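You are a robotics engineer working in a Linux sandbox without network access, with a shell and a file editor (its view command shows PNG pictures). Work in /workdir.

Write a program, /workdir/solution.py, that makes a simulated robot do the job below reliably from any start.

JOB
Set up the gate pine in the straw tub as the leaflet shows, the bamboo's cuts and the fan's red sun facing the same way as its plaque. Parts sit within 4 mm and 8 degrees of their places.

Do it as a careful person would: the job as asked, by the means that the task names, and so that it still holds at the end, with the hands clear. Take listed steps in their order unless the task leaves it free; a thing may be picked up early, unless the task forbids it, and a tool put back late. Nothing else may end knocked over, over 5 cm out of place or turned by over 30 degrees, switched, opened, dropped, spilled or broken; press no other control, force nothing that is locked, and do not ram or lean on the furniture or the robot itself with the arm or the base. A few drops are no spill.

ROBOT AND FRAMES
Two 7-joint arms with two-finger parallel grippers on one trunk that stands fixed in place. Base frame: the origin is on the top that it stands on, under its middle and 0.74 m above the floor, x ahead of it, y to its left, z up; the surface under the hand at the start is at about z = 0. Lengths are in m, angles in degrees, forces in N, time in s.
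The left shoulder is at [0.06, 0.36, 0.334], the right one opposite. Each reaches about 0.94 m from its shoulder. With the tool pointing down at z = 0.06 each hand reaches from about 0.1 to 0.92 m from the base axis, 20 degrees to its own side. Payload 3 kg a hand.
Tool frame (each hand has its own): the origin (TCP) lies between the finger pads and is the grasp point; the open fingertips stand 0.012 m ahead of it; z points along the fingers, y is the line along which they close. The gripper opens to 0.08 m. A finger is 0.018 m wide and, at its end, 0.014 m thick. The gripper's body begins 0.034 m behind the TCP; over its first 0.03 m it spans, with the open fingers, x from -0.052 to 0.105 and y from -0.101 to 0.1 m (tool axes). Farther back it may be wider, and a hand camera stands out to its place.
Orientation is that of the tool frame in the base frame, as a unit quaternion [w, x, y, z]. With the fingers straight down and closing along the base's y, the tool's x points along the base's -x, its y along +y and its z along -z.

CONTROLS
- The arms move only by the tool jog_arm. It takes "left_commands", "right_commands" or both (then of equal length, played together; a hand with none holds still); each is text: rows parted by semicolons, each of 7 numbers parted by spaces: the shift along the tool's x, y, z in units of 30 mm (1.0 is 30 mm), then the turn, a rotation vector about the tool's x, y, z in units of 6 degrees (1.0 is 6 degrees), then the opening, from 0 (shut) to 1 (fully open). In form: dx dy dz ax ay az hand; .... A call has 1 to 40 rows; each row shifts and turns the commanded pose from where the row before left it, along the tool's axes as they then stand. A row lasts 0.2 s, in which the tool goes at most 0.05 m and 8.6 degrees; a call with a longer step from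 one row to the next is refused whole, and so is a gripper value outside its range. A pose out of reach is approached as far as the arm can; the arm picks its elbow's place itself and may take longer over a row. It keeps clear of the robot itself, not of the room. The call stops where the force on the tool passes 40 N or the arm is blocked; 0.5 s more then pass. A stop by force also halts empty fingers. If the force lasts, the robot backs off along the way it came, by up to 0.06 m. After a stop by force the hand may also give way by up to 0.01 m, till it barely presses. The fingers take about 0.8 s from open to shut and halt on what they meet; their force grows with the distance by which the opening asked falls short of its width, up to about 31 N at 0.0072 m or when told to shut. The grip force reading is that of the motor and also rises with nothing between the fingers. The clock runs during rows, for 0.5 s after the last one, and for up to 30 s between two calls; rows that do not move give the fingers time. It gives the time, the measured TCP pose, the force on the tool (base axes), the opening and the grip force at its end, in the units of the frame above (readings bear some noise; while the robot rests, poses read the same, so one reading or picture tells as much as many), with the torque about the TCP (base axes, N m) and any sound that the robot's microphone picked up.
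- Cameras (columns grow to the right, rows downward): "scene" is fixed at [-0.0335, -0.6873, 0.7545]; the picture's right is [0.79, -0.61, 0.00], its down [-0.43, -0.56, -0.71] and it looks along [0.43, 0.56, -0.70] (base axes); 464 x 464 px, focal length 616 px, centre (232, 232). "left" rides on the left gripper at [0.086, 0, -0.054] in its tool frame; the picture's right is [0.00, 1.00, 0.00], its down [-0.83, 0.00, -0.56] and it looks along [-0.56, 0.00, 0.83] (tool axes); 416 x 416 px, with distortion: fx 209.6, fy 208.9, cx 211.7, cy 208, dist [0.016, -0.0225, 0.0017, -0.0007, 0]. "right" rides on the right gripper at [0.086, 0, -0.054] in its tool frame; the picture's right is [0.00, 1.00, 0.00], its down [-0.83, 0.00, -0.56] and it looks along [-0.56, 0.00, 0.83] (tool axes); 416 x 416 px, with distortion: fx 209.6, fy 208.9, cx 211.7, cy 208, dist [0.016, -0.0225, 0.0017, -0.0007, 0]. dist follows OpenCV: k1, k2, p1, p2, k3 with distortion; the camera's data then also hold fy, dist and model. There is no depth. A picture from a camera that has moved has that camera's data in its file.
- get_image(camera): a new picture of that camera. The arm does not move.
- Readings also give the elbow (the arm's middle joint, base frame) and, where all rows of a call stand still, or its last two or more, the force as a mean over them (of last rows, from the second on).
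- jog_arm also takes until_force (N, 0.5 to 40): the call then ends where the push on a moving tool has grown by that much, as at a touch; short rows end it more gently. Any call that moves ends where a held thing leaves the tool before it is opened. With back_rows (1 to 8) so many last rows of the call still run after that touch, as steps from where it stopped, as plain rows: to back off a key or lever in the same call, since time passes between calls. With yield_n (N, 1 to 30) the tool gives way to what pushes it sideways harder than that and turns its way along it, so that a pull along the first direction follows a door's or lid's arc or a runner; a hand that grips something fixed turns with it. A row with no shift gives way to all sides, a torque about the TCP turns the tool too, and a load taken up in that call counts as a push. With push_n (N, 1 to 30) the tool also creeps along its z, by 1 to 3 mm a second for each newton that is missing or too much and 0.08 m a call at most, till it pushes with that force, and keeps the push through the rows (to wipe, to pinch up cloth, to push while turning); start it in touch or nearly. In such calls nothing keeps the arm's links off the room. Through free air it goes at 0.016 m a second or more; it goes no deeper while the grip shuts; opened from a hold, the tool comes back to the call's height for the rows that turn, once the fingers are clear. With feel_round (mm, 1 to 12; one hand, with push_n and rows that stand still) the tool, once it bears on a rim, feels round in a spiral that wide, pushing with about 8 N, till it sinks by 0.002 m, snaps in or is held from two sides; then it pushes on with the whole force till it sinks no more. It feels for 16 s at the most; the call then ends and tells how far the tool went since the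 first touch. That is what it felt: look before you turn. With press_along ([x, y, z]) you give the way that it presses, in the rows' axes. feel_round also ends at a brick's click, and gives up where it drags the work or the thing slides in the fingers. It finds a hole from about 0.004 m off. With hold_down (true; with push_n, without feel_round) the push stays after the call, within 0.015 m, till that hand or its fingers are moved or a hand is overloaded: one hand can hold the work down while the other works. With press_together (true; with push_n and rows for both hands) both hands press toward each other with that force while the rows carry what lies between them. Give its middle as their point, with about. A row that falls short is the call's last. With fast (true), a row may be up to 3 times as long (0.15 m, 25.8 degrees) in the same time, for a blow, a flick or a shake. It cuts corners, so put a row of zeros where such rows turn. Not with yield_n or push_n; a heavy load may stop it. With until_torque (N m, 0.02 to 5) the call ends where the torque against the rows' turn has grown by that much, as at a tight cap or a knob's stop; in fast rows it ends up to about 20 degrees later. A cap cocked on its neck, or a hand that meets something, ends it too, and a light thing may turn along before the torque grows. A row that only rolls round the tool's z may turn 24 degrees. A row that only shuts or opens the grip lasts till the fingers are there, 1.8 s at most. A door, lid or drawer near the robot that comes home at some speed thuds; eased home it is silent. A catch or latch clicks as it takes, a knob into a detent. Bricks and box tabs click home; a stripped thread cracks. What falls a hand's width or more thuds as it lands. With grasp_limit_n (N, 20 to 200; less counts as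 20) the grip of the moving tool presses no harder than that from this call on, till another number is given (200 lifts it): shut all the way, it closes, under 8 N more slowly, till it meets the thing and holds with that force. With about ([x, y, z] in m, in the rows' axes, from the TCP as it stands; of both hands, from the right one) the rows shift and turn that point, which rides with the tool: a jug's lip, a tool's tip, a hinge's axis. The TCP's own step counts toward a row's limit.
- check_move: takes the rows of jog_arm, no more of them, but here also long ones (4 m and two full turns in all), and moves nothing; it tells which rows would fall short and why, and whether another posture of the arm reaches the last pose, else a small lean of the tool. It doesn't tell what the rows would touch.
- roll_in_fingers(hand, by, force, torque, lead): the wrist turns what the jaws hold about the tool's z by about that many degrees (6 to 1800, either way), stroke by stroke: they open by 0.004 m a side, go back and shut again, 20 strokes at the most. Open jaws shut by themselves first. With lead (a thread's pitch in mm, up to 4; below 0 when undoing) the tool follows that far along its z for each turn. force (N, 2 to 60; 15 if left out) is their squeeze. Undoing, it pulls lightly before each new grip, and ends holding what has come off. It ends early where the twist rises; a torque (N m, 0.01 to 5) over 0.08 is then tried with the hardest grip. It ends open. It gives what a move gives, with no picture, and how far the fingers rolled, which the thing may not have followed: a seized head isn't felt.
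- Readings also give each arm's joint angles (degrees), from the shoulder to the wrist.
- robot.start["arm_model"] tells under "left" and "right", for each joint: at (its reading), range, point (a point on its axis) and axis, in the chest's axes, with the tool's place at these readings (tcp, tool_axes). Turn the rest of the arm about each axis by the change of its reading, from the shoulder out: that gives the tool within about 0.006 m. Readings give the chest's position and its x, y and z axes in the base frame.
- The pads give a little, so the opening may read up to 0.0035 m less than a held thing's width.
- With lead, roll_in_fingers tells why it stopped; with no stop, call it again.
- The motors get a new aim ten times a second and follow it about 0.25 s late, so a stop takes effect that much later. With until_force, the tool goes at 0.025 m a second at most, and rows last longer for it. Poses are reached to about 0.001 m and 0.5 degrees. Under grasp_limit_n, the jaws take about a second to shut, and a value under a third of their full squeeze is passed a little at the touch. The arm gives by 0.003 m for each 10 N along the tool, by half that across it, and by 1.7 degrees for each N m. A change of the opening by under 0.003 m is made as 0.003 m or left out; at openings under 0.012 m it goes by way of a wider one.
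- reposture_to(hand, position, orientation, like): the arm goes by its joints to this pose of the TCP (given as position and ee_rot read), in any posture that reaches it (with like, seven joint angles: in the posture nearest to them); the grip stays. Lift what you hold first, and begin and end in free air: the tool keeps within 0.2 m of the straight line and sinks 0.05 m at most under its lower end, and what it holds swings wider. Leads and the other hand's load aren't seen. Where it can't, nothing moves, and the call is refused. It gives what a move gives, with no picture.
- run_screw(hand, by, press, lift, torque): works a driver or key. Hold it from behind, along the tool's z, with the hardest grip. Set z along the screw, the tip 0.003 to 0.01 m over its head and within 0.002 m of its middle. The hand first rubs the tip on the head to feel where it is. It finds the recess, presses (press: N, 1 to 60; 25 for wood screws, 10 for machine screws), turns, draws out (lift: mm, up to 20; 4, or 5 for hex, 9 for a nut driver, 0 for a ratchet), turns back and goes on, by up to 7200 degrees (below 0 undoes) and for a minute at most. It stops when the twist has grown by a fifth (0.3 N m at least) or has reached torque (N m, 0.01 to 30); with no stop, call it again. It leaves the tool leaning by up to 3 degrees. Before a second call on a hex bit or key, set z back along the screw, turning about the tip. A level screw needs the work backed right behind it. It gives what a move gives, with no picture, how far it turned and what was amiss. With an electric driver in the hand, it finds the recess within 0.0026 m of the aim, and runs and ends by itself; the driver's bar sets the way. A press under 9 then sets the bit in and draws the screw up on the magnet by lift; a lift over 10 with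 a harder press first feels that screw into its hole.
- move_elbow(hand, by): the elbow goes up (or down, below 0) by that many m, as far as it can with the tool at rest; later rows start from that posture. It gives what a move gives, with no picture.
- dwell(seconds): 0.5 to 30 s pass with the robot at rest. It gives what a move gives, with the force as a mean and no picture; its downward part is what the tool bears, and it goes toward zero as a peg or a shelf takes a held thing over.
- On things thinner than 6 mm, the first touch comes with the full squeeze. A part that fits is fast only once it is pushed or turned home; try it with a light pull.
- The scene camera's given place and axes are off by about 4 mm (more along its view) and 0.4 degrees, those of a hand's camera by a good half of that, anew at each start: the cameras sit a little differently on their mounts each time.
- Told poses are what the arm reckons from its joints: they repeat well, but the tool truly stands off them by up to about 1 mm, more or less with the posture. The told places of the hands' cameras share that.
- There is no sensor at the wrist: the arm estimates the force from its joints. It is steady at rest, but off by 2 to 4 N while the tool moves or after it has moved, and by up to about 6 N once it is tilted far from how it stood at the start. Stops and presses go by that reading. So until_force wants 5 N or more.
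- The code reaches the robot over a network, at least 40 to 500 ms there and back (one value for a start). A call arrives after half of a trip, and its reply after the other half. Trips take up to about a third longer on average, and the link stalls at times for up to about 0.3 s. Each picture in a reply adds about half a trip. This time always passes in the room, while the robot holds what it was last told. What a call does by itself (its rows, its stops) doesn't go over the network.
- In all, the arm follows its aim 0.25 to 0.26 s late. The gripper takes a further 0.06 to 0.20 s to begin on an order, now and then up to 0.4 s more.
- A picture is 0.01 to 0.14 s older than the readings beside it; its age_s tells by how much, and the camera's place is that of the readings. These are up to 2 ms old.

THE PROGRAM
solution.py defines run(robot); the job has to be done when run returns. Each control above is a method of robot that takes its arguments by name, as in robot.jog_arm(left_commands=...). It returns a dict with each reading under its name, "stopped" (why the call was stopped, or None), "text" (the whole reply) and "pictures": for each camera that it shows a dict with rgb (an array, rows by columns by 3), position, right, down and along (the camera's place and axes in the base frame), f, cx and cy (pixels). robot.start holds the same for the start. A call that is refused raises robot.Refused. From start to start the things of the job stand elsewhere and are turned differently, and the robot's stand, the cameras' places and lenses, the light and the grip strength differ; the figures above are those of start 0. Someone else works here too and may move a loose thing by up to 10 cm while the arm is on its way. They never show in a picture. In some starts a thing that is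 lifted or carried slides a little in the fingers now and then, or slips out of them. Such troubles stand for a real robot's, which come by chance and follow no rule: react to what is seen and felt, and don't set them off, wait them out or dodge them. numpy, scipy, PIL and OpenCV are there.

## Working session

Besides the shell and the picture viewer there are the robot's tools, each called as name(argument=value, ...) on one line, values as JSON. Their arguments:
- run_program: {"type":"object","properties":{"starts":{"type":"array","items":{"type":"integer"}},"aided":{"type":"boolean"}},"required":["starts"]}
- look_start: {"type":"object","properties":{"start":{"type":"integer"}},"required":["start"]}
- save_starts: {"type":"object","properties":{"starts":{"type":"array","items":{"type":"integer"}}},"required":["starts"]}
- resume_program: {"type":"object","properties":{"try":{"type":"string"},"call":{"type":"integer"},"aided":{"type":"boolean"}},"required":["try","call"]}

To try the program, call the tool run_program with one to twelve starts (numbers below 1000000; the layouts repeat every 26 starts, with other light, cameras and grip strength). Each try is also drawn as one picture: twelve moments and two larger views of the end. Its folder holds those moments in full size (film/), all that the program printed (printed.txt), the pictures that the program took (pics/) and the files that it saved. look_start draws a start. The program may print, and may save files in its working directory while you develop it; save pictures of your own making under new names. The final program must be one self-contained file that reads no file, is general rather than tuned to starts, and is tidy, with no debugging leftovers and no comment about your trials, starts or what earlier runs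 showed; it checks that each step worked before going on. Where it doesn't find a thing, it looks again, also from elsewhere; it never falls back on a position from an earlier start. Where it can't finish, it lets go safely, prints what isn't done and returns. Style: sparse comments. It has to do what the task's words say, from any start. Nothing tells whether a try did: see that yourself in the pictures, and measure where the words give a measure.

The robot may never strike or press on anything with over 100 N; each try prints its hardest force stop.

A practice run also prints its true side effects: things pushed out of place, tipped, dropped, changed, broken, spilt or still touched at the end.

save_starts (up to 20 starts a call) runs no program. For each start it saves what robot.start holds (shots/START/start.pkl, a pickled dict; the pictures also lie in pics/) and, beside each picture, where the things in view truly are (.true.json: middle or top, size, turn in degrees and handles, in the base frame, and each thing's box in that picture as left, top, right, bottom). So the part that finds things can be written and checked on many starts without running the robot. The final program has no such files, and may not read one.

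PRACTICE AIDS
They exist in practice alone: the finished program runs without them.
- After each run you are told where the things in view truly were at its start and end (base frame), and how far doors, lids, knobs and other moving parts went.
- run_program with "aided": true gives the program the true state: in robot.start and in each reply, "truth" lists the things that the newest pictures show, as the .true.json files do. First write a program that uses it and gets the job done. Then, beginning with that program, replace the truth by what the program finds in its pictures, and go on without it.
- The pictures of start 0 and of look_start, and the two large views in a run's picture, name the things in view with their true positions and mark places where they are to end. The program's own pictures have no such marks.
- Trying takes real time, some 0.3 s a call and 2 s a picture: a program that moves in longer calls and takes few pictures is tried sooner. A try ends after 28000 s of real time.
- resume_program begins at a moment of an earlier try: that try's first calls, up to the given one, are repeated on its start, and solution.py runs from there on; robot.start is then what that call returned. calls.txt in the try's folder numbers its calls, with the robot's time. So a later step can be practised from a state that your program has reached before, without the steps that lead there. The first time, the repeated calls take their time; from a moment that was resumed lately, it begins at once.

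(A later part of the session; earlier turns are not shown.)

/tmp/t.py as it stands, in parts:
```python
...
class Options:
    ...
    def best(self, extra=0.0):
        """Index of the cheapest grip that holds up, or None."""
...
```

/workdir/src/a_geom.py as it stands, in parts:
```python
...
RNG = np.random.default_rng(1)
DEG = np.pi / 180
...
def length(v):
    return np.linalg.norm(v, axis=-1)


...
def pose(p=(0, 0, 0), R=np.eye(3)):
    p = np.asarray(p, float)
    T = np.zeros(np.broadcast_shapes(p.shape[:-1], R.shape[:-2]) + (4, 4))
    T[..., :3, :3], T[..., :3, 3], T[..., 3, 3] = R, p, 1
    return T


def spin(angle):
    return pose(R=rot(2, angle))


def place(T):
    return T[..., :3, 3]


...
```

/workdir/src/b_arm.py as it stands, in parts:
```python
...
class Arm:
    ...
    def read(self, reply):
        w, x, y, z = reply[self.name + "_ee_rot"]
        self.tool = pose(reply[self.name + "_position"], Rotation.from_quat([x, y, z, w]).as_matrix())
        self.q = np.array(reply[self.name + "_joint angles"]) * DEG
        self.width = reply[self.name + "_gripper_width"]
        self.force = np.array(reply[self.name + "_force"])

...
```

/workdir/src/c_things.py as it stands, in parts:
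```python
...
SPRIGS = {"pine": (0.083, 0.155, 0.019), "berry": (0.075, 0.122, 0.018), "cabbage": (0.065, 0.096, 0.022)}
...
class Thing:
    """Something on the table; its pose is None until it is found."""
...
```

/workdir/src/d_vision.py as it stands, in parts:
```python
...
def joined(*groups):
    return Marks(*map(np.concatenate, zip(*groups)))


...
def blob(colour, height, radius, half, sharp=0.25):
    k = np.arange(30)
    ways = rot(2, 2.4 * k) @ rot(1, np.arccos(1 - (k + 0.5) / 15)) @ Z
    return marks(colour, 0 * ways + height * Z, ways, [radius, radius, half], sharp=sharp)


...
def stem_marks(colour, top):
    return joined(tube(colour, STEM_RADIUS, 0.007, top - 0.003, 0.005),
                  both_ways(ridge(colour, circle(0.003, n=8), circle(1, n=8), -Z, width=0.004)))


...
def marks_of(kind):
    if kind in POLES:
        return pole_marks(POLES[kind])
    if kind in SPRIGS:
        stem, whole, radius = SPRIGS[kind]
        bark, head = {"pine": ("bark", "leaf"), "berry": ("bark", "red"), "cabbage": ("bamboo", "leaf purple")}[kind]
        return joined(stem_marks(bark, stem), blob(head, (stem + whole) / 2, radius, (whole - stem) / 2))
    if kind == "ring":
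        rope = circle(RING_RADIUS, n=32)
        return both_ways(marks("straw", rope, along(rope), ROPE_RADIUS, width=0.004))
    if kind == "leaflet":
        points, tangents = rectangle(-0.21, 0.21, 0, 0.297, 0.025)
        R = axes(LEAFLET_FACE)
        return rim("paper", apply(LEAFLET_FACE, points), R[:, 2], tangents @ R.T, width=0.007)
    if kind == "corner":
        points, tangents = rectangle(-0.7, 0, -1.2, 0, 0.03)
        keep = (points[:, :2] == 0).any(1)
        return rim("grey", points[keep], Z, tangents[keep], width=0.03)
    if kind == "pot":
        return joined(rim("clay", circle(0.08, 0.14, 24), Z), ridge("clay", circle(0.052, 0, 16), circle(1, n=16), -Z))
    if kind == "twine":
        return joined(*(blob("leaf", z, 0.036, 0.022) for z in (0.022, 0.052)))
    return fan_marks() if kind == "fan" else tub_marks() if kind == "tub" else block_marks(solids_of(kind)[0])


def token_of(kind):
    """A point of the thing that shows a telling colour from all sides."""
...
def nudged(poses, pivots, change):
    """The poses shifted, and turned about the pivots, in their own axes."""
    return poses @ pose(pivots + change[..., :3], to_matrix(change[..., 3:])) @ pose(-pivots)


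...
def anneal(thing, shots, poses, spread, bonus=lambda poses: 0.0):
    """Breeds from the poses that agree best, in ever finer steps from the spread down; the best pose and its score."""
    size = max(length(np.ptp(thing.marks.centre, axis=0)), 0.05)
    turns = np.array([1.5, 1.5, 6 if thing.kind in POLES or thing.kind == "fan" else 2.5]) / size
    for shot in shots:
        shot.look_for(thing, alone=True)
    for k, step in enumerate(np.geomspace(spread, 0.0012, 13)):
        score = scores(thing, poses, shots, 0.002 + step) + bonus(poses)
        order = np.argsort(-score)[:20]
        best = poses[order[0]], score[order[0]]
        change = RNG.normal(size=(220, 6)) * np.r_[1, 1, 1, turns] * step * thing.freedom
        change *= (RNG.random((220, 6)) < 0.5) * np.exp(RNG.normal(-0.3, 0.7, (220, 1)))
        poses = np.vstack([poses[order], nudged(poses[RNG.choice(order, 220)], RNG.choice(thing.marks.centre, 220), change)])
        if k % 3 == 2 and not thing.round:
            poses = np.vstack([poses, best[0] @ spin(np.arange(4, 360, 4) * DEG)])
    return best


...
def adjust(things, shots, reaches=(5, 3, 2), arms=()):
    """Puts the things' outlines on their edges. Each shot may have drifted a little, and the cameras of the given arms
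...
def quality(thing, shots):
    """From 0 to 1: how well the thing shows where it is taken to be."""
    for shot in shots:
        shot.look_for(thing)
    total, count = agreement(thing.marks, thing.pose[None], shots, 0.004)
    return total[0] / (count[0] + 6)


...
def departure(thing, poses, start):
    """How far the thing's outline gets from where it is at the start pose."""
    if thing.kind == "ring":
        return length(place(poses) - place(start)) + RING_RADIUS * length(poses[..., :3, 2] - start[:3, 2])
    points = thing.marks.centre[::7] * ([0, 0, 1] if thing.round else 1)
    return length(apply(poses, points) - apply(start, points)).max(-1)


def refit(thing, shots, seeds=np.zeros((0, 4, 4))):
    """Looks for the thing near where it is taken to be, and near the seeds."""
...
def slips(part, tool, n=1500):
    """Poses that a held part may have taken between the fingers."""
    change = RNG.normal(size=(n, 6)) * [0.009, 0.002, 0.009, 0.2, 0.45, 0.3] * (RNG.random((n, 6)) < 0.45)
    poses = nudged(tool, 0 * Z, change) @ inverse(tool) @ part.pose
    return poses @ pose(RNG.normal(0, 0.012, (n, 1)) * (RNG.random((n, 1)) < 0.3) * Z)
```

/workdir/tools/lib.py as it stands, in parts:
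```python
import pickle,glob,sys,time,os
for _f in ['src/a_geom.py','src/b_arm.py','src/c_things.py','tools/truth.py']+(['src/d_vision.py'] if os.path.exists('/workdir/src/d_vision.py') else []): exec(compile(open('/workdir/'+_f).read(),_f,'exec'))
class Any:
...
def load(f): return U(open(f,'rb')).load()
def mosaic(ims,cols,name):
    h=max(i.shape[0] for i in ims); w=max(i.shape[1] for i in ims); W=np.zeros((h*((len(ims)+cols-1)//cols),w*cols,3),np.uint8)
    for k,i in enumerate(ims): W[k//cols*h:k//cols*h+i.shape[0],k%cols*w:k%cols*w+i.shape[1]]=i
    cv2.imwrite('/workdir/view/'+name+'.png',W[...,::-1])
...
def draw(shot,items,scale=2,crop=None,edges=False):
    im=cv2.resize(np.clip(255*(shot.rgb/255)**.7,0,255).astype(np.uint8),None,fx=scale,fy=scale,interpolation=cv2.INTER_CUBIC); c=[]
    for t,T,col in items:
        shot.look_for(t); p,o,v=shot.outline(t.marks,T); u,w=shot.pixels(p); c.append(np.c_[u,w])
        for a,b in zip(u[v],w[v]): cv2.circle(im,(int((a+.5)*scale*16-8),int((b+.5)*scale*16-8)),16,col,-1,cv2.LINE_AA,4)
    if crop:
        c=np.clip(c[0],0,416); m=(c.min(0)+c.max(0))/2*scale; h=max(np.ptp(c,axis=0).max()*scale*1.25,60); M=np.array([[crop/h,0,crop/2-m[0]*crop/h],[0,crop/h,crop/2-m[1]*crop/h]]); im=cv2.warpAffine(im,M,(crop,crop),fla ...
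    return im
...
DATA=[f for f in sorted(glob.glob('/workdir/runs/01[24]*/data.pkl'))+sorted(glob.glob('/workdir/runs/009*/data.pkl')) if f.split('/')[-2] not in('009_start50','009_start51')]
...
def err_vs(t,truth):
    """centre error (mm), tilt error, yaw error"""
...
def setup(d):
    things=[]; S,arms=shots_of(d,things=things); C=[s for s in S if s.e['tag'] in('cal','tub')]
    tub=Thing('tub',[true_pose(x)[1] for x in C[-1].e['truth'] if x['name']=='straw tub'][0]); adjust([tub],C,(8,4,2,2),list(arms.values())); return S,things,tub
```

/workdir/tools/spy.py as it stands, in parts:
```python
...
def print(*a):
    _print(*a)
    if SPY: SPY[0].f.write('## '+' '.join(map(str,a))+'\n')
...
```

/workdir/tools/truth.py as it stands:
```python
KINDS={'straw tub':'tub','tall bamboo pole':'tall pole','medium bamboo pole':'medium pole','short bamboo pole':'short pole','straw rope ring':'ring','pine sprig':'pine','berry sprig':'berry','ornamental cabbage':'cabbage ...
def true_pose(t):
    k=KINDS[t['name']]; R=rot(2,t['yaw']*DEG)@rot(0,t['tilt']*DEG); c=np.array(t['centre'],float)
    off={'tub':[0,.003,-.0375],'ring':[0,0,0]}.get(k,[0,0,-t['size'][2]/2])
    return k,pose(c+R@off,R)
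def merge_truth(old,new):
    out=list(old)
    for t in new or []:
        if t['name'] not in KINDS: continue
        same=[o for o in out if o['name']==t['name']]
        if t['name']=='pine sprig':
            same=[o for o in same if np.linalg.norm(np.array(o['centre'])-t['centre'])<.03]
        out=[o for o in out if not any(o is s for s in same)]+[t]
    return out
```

```bash
cd /workdir && cat > /tmp/t8.py <<'E'
exec(open('/workdir/tools/lib.py').read())
ims=[]
for f in DATA[:5][int(sys.argv[1])::2]:
    d=load(f); S,things,tub=setup(d); out=[]; k=0
    while k<len(S)-1:
        a,b=S[k],S[k+1]; k+=1; tag=a.e['tag']; kind=tag.split(' ',1)[-1]
        if tag!=b.e['tag'] or tag.split()[0] not in('gauge','check'): continue
        held=[x for x in a.e['things'] if x[3]]
        if tag[0]=='g' and (not held or abs(a.e['tool'][held[0][3][0]]-b.e['tool'][held[0][3][0]]).max()>.001): continue
        k+=1; things[:]=[Thing(x[0],x[1]) for x in a.e['things']]
        tub=[x for x in things if x.kind=='tub'][0]
        if tag[0]=='g': t=things[[bool(x[3]) for x in a.e['things']].index(True)]; seeds=slips(t,a.e['tool'][held[0][3][0]])
        else: t=min([x for x,y in zip(things,a.e['things']) if x.kind==kind and not y[2]],key=lambda x:length(place(x.pose)-place(tub.pose))); seeds=t.pose@pose(np.arange(0,.06,.003)[:,None]*Z)
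        T0=t.pose; t0=time.time(); refit(t,[a,b],seeds); D=adjust([t,tub],[a,b])[0]; e=err_vs(t,b.e['now']); t0=time.time()-t0
        if e is None: continue
        bad=length(e[0])>3 or abs(e[1])>2.5 or abs(e[2])>4 and t.pose[2,2]>.9
        out.append(f"{a.k}{tag[0]} {kind[:4]} d{departure(t,t.pose,T0)*1000:.0f} {length(e[0]):.1f}/{e[1]:.0f}/{e[2]:.0f} q{quality(t,[a]):.2f},{quality(t,[b]):.2f} s{np.sqrt(np.linalg.eigvalsh(D[:3,:3])[-1])*1000:.1f}"+'!!'*int(bad))
        if bad:
            for s in(a,b): im=draw(s,[(t,t.pose,(0,255,255))],2,300); cv2.putText(im,f[-11:-9]+' '+str(s.k),(5,20),0,.6,(255,0,255),2); ims.append(im)
    print(f.split('/')[-2],'; '.join(out),flush=True)
mosaic(ims[:30],6,'ab'[int(sys.argv[1])])
E
export OMP_NUM_THREADS=1 OPENBLAS_NUM_THREADS=1; python3 /tmp/t8.py 0 > /tmp/o0 2>&1 & python3 /tmp/t8.py 1 > /tmp/o1 2>&1; wait; cat /tmp/o0 /tmp/o1 | cut -c1-1500
```

```text
012_start56 15g tall d3 2.2/1/1 q0.81,0.75 s0.5; 18c tall d4 2.3/1/1 q0.77,0.84 s0.6; 23g medi d5 3.6/0/-2 q0.51,0.74 s0.6!!; 26c medi d2 1.1/1/-3 q0.75,0.69 s0.6; 31g shor d17 1.3/0/-2 q0.58,0.71 s0.6; 33g shor d4 2.3/0/-3 q0.57,0.76 s0.6; 36c shor d3 2.1/2/3 q0.72,0.68 s0.7; 41g ring d8 4.4/-0/0 q0.89,0.87 s0.4!!; 45g ring d30 1.6/-0/0 q0.88,0.85 s0.4; 47g ring d16 1.4/-0/0 q0.84,0.84 s0.4; 50g ring d16 1.6/-0/0 q0.85,0.87 s0.4; 53g ring d17 1.2/-1/0 q0.86,0.85 s0.4; 73g pine d3 1.9/2/0 q0.52,0.39 s0.7; 76g pine d2 1.8/-0/0 q0.53,0.44 s0.8; 79g pine d2 2.0/1/0 q0.54,0.49 s0.7; 82g pine d2 2.6/1/0 q0.53,0.42 s0.7; 88g fan d4 1.5/-1/-1 q0.91,0.85 s0.5; 91c fan d7 0.7/0/1 q0.87,0.55 s0.7; 96g cabb d4 2.4/1/0 q0.69,0.46 s0.7; 98g cabb d4 5.0/0/0 q0.63,0.22 s1.0!!; 101c cabb d2 0.7/1/0 q0.71,0.60 s1.1
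014_start53 20c medi d3 2.1/0/-2 q0.78,0.67 s0.6; 28g ring d4 3.6/-0/0 q0.90,0.85 s0.4!!; 30g ring d29 0.8/-0/0 q0.87,0.89 s0.4; 32g ring d15 0.7/0/0 q0.88,0.89 s0.4; 35c ring d12 1.2/1/0 q0.74,0.61 s0.4; 43c pine d4 2.6/1/0 q0.53,0.35 s1.2; 51c pine d5 5.4/1/0 q0.52,0.44 s0.9!!; 59c fan d2 1.6/0/-1 q0.79,0.60 s0.8; 64g cabb d3 2.4/0/0 q0.70,0.73 s0.7; 67c cabb d2 0.6/-1/0 q0.73,0.58 s1.4; 72g berr d3 2.0/-0/0 q0.80,0.84 s0.7; 74g berr d1 2.4/0/0 q0.84,0.68 s0.7; 77c berr d2 1.1/0/0 q0.67,0.71 s0.8
014_start64 15g tall d3 2.3/-0/-0 q0.86,0.81 s0.5; 18c tall d2 1.0/0/1 q0.80,0.83 s0.6; 27g shor d4 1.9/2/-3 q0.59,0.67 s0.7; 30c shor d5 1.8/2/1 q0.76,0.45 s1.0; 35g ring d1 2.3/-0/0 q0.89,0.84 s0.4; 37g ring d32 2.7/0/0 q0.89,0.84 s0.4; 39g ring d21 2.5/-1/0 q0.89,0.88 s0.4; 45g ring d14 2.0/-0/0 q0.90,0.86 s0.4; 57g pine d50 1.7/0/0 q0.61,0.66 s0.5; 59g pine d6 2.1/-22/0 q0.61,0.14 s1.1!!; 62g pine d38 1.9/0/0 q0.64,0.60 s0.5; 65g pine d40 2.0/0/0 q0.63,0.64 s0.5; 82g fan d59 399.4/-21/0 q0.23,0.24 s3.6!!; 84c fan d16 1.9/-0/1 q0.88,0.54 s0.7; 90g cabb d67 313.9/-44/0 q0.00,0.00 s5.0!!; 92c cabb d2 1.7/0/0 q0.48,0.73 s1.4
014_start52 18c tall d2 0.7/1/-0 q0.73,0.80 s0.6; 23g shor d2 2.8/-0/-1 q0.74,0.63 s0.5; 25g shor d3 2.0/1/1 q0.82,0.84 s0.5; 28c shor d1 1.5/1/-0 q0.66,0.66 s0.6; 33g medi d3 2.1/0/3 q0.63,0.68 s0.6; 36c medi d5 2.6/1/-1 q0.64,0.60 s0.7; 41g ring d3 2.0/0/0 q0.80,0.75 s0.4; 45g ring d15 0.8/0/0 q0.84,0.89 s0.4; 48c ring d6 1.5/2/0 q0.74,0.71 s0.5; 53g pine d3 2.8/0/0 q0.61,0.44 s0.7; 56c pine d6 2.6/1/0 q0.59,0.27 s1.3; 63g pine d1 1.7/0/0 q0.72,0.57 s0.9; 66c pine d1 1.5/0/0 q0.39,0.48 s1.1; 71g fan d1 0.9/1/-0 q0.87,0.79 s0.5; 74c fan d2 0.8/0/-0 q0.84,0.58 s0.8; 79g cabb d2 1.2/0/0 q0.70,0.54 s0.8; 81g cabb d3 1.6/0/0 q0.55,0.33 s0.8; 84c cabb d2 1.7/1/0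 q0.69,0.56 s1.2
014_start59 15g tall d4 1.7/1/-0 q0.87,0.80 s0.5; 18c tall d1 1.3/0/1 q0.78,0.85 s0.6; 23g shor d3 1.7/-0/1 q0.79,0.76 s0.5; 25g shor d5 2.5/0/-3 q0.63,0.82 s0.5; 28c shor d2 1.4/1/-2 q0.64,0.63 s0.7; 33g medi d3 0.8/1/2 q0.65,0.79 s0.6; 36c medi d5 2.6/1/0 q0.70,0.62 s1.2; 53g pine d29 35.6/-35/0 q0.60,0.17 s1.8!!; 55g pine d32 10.7/-26/0 q0.19,0.65 s2.1!!; 58c pine d3 114.3/-89/0 q0.07,0.01 s3.3!!; 66g pine d2 2.6/1/0 q0.50,0.53 s0.7; 69g pine d4 4.3/-0/0 q0.44,0.50 s0.8!!; 75g fan d4 1.0/0/-2 q0.71,0.51 s0.6; 78g fan d4 1.7/1/0 q0.57,0.50 s0.7; 84g fan d13 0.4/-1/-2 q0.71,0.51 s0.6; 86g fan d5 0.4/-0/-2 q0.73,0.51 s0.6
```

View /workdir/view/a.png

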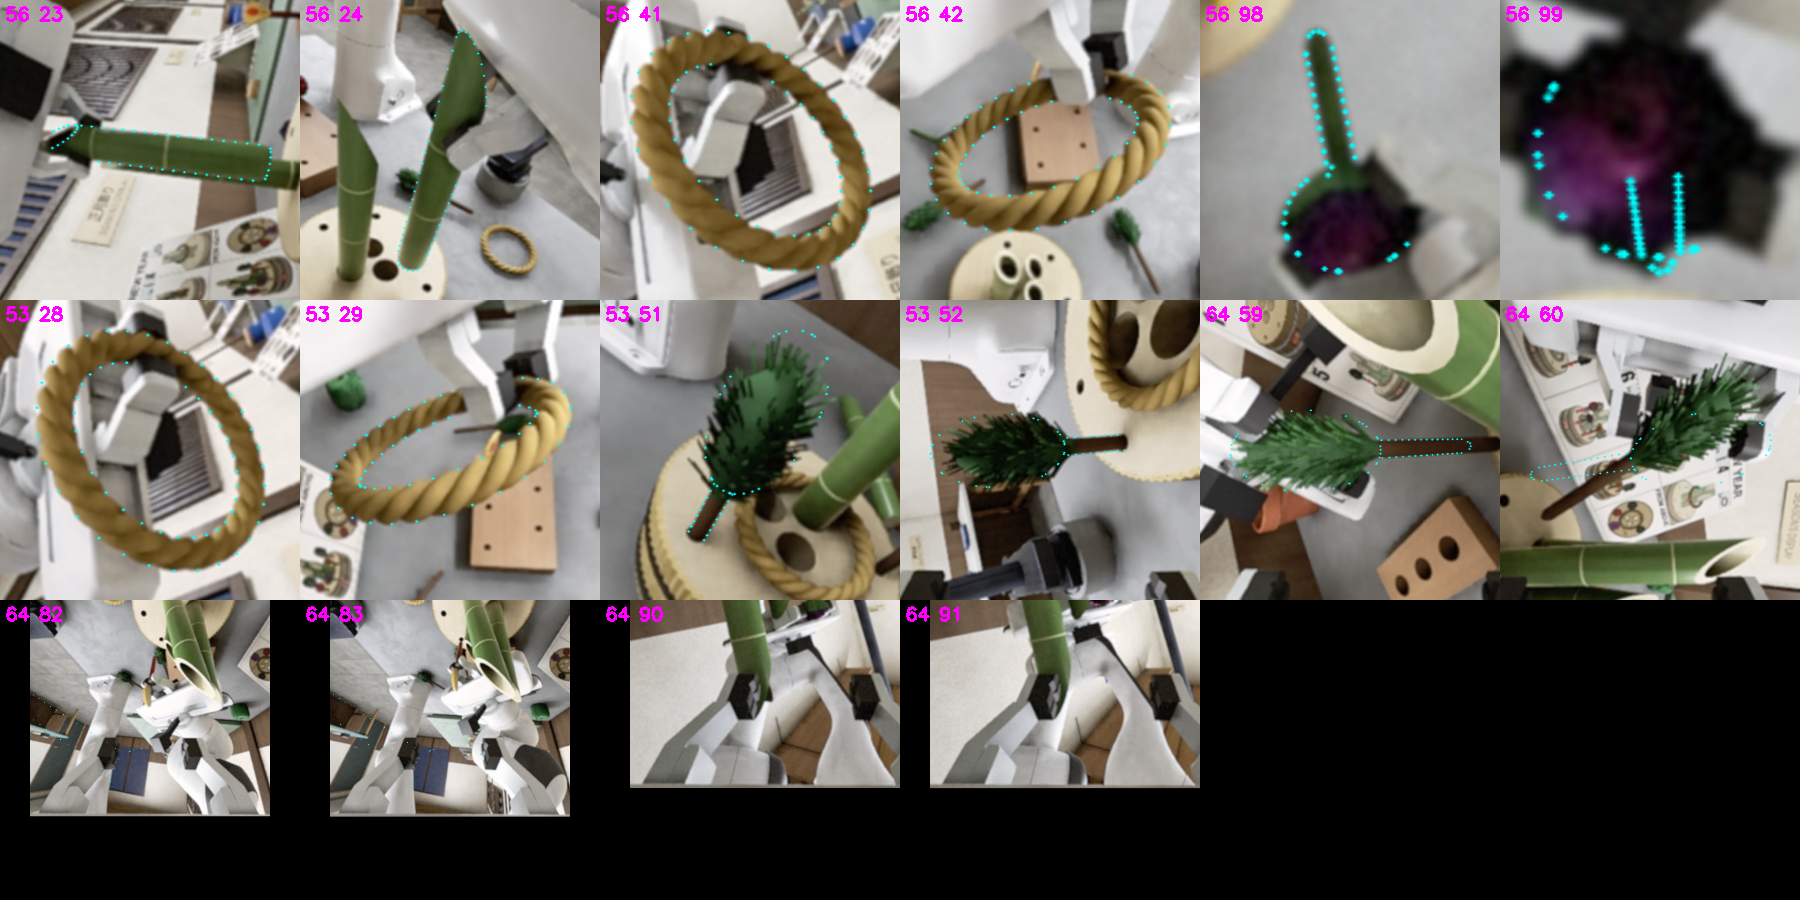

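View /workdir/view/b.png

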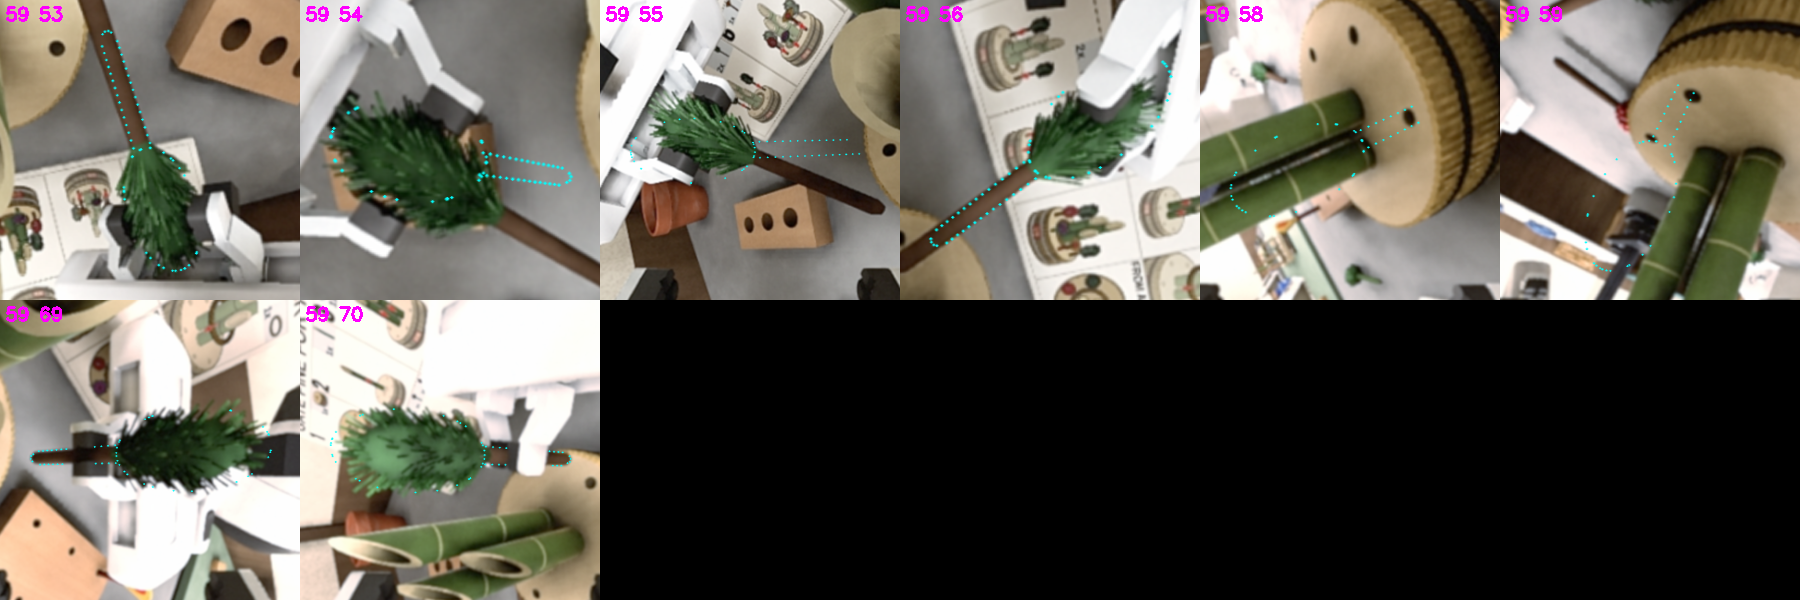

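```bash
cd /workdir && python3 - <<'E'
p='/workdir/src/d_vision.py'; s=open(p).read()
s=s.replace('''        if k % 3 == 2 and not thing.round:
            poses = np.vstack([poses, best[0] @ spin(np.arange(4, 360, 4) * DEG)])
''','''        if k % 3 == 2:
            swings = nudged(best[0], thing.token, RNG.normal(size=(400, 6)) * [0.001, 0.001, 0.001, 0.4, 0.4, 0])
            poses = np.vstack([poses, swings if thing.round else best[0] @ spin(np.arange(4, 360, 4) * DEG)])
''')
s=s.replace('''        stem, whole, radius = SPRIGS[kind]
        bark, head = {"pine": ("bark", "leaf"), "berry": ("bark", "red"), "cabbage": ("bamboo", "leaf purple")}[kind]
        return joined(stem_marks(bark, stem), blob(head, (stem + whole) / 2, radius, (whole - stem) / 2))
''','''        stem, whole, radius = SPRIGS[kind]
        whole -= 0.007 * (kind == "pine")
        head = blob(token_of(kind)[0], (stem + whole) / 2, radius - 0.0005, (whole - stem) / 2)
        return joined(stem_marks("bamboo" if kind == "cabbage" else "bark", stem), head)
''')
s=s.replace("[0.009, 0.002, 0.009, 0.2, 0.45, 0.3]","[0.009, 0.002, 0.009, 0.3, 0.45, 0.3]")
open(p,'w').write(s)
p='/tmp/t8.py'; s=open(p).read()
s=s.replace("{length(e[0]):.1f}/","{length(e[0]):.1f}({e[0]@t.pose[:3,2]:.1f})/").replace("kind=tag.split(' ',1)[-1]","kind=tag.split(' ',1)[-1]\n        if kind not in SPRIGS: continue").replace(" s{np.sqrt(np.linalg.eigvalsh(D[:3,:3])[-1])*1000:.1f}","")
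open(p,'w').write(s)
E
export OMP_NUM_THREADS=1 OPENBLAS_NUM_THREADS=1; python3 /tmp/t8.py 0 > /tmp/o0 2>&1 & python3 /tmp/t8.py 1 > /tmp/o1 2>&1; wait; cat /tmp/o0 /tmp/o1 | cut -c1-1500; python3 -c "
import json;d=json.load(open('/workdir/shots/0/pics/000_scene.true.json'));print(d.keys());print({k:v for k,v in d.items() if k!='things'})" | cut -c1-1500
```

```text
012_start56 73g pine d3 1.9(1.6)/2/0 q0.58,0.58; 76g pine d3 2.4(2.2)/-0/0 q0.59,0.59; 79g pine d2 2.4(1.9)/1/0 q0.61,0.60; 82g pine d3 2.9(2.6)/1/0 q0.59,0.59; 96g cabb d3 1.7(-0.6)/-0/0 q0.74,0.44; 98g cabb d2 3.2(-0.3)/-0/0 q0.63,0.21!!; 101c cabb d3 0.8(0.5)/1/0 q0.71,0.61
014_start53 43c pine d5 4.5(3.9)/1/0 q0.57,0.45!!; 51c pine d10 9.7(9.6)/1/0 q0.49,0.43!!; 64g cabb d3 2.3(1.3)/0/0 q0.71,0.73; 67c cabb d2 0.5(0.4)/0/0 q0.73,0.59; 72g berr d3 2.0(-2.0)/-0/0 q0.82,0.84; 74g berr d2 2.4(1.1)/0/0 q0.85,0.70; 77c berr d2 1.1(0.5)/1/0 q0.68,0.69
014_start64 57g pine d50 1.6(0.8)/0/0 q0.66,0.73; 59g pine d35 1.7(1.3)/0/0 q0.73,0.73; 62g pine d13 4.1(1.5)/-17/0 q0.72,0.19!!; 65g pine d40 2.1(1.7)/0/0 q0.70,0.71; 90g cabb d12 254.8(-44.9)/-35/0 q0.15,0.14!!; 92c cabb d2 1.7(0.7)/1/0 q0.51,0.74
014_start52 53g pine d3 2.8(2.3)/1/0 q0.74,0.56; 56c pine d6 2.8(2.6)/1/0 q0.58,0.47; 63g pine d1 1.6(0.6)/0/0 q0.72,0.62; 66c pine d3 2.9(2.6)/0/0 q0.45,0.62; 79g cabb d2 1.4(1.0)/0/0 q0.72,0.52; 81g cabb d3 1.5(1.2)/0/0 q0.54,0.34; 84c cabb d2 1.8(1.0)/1/0 q0.65,0.58
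014_start59 53g pine d103 1.5(1.4)/1/0 q0.82,0.77; 55g pine d31 11.7(-2.6)/-27/0 q0.21,0.71!!; 58c pine d78 143.2(98.8)/-60/0 q0.05,0.10!!; 66g pine d3 3.1(3.1)/1/0 q0.64,0.62!!; 69g pine d3 4.0(3.8)/-0/0 q0.56,0.66!!
dict_keys(['time_s', 'things'])
{'time_s': 0.0}
```

```bash
cd /workdir; wc -l src/*.py tools/*.py; cat tools/mk.sh
```

```text
   197 src/a_geom.py
   210 src/b_arm.py
    71 src/c_things.py
   461 src/d_vision.py
   164 src/e_cell.py
    93 src/e_look.py
   279 src/f_grasp.py
   144 src/g_job.py
    45 tools/base.py
    23 tools/cam.py
    32 tools/collect.py
    26 tools/dbg1.py
    38 tools/exp1.py
    41 tools/exp2.py
    32 tools/fake.py
    20 tools/fakerun.py
    55 tools/lib.py
     9 tools/mos.py
    22 tools/spy.py
    59 tools/stub.py
    31 tools/study.py
    10 tools/sum.py
    14 tools/top.py
    14 tools/truth.py
  2090 total
#!/bin/bash
cd /workdir; cat src/a_geom.py src/b_arm.py src/c_things.py src/e_cell.py src/e_look.py tools/truth.py tools/stub.py src/f_grasp.py src/g_job.py tools/spy.py > solution.py
```

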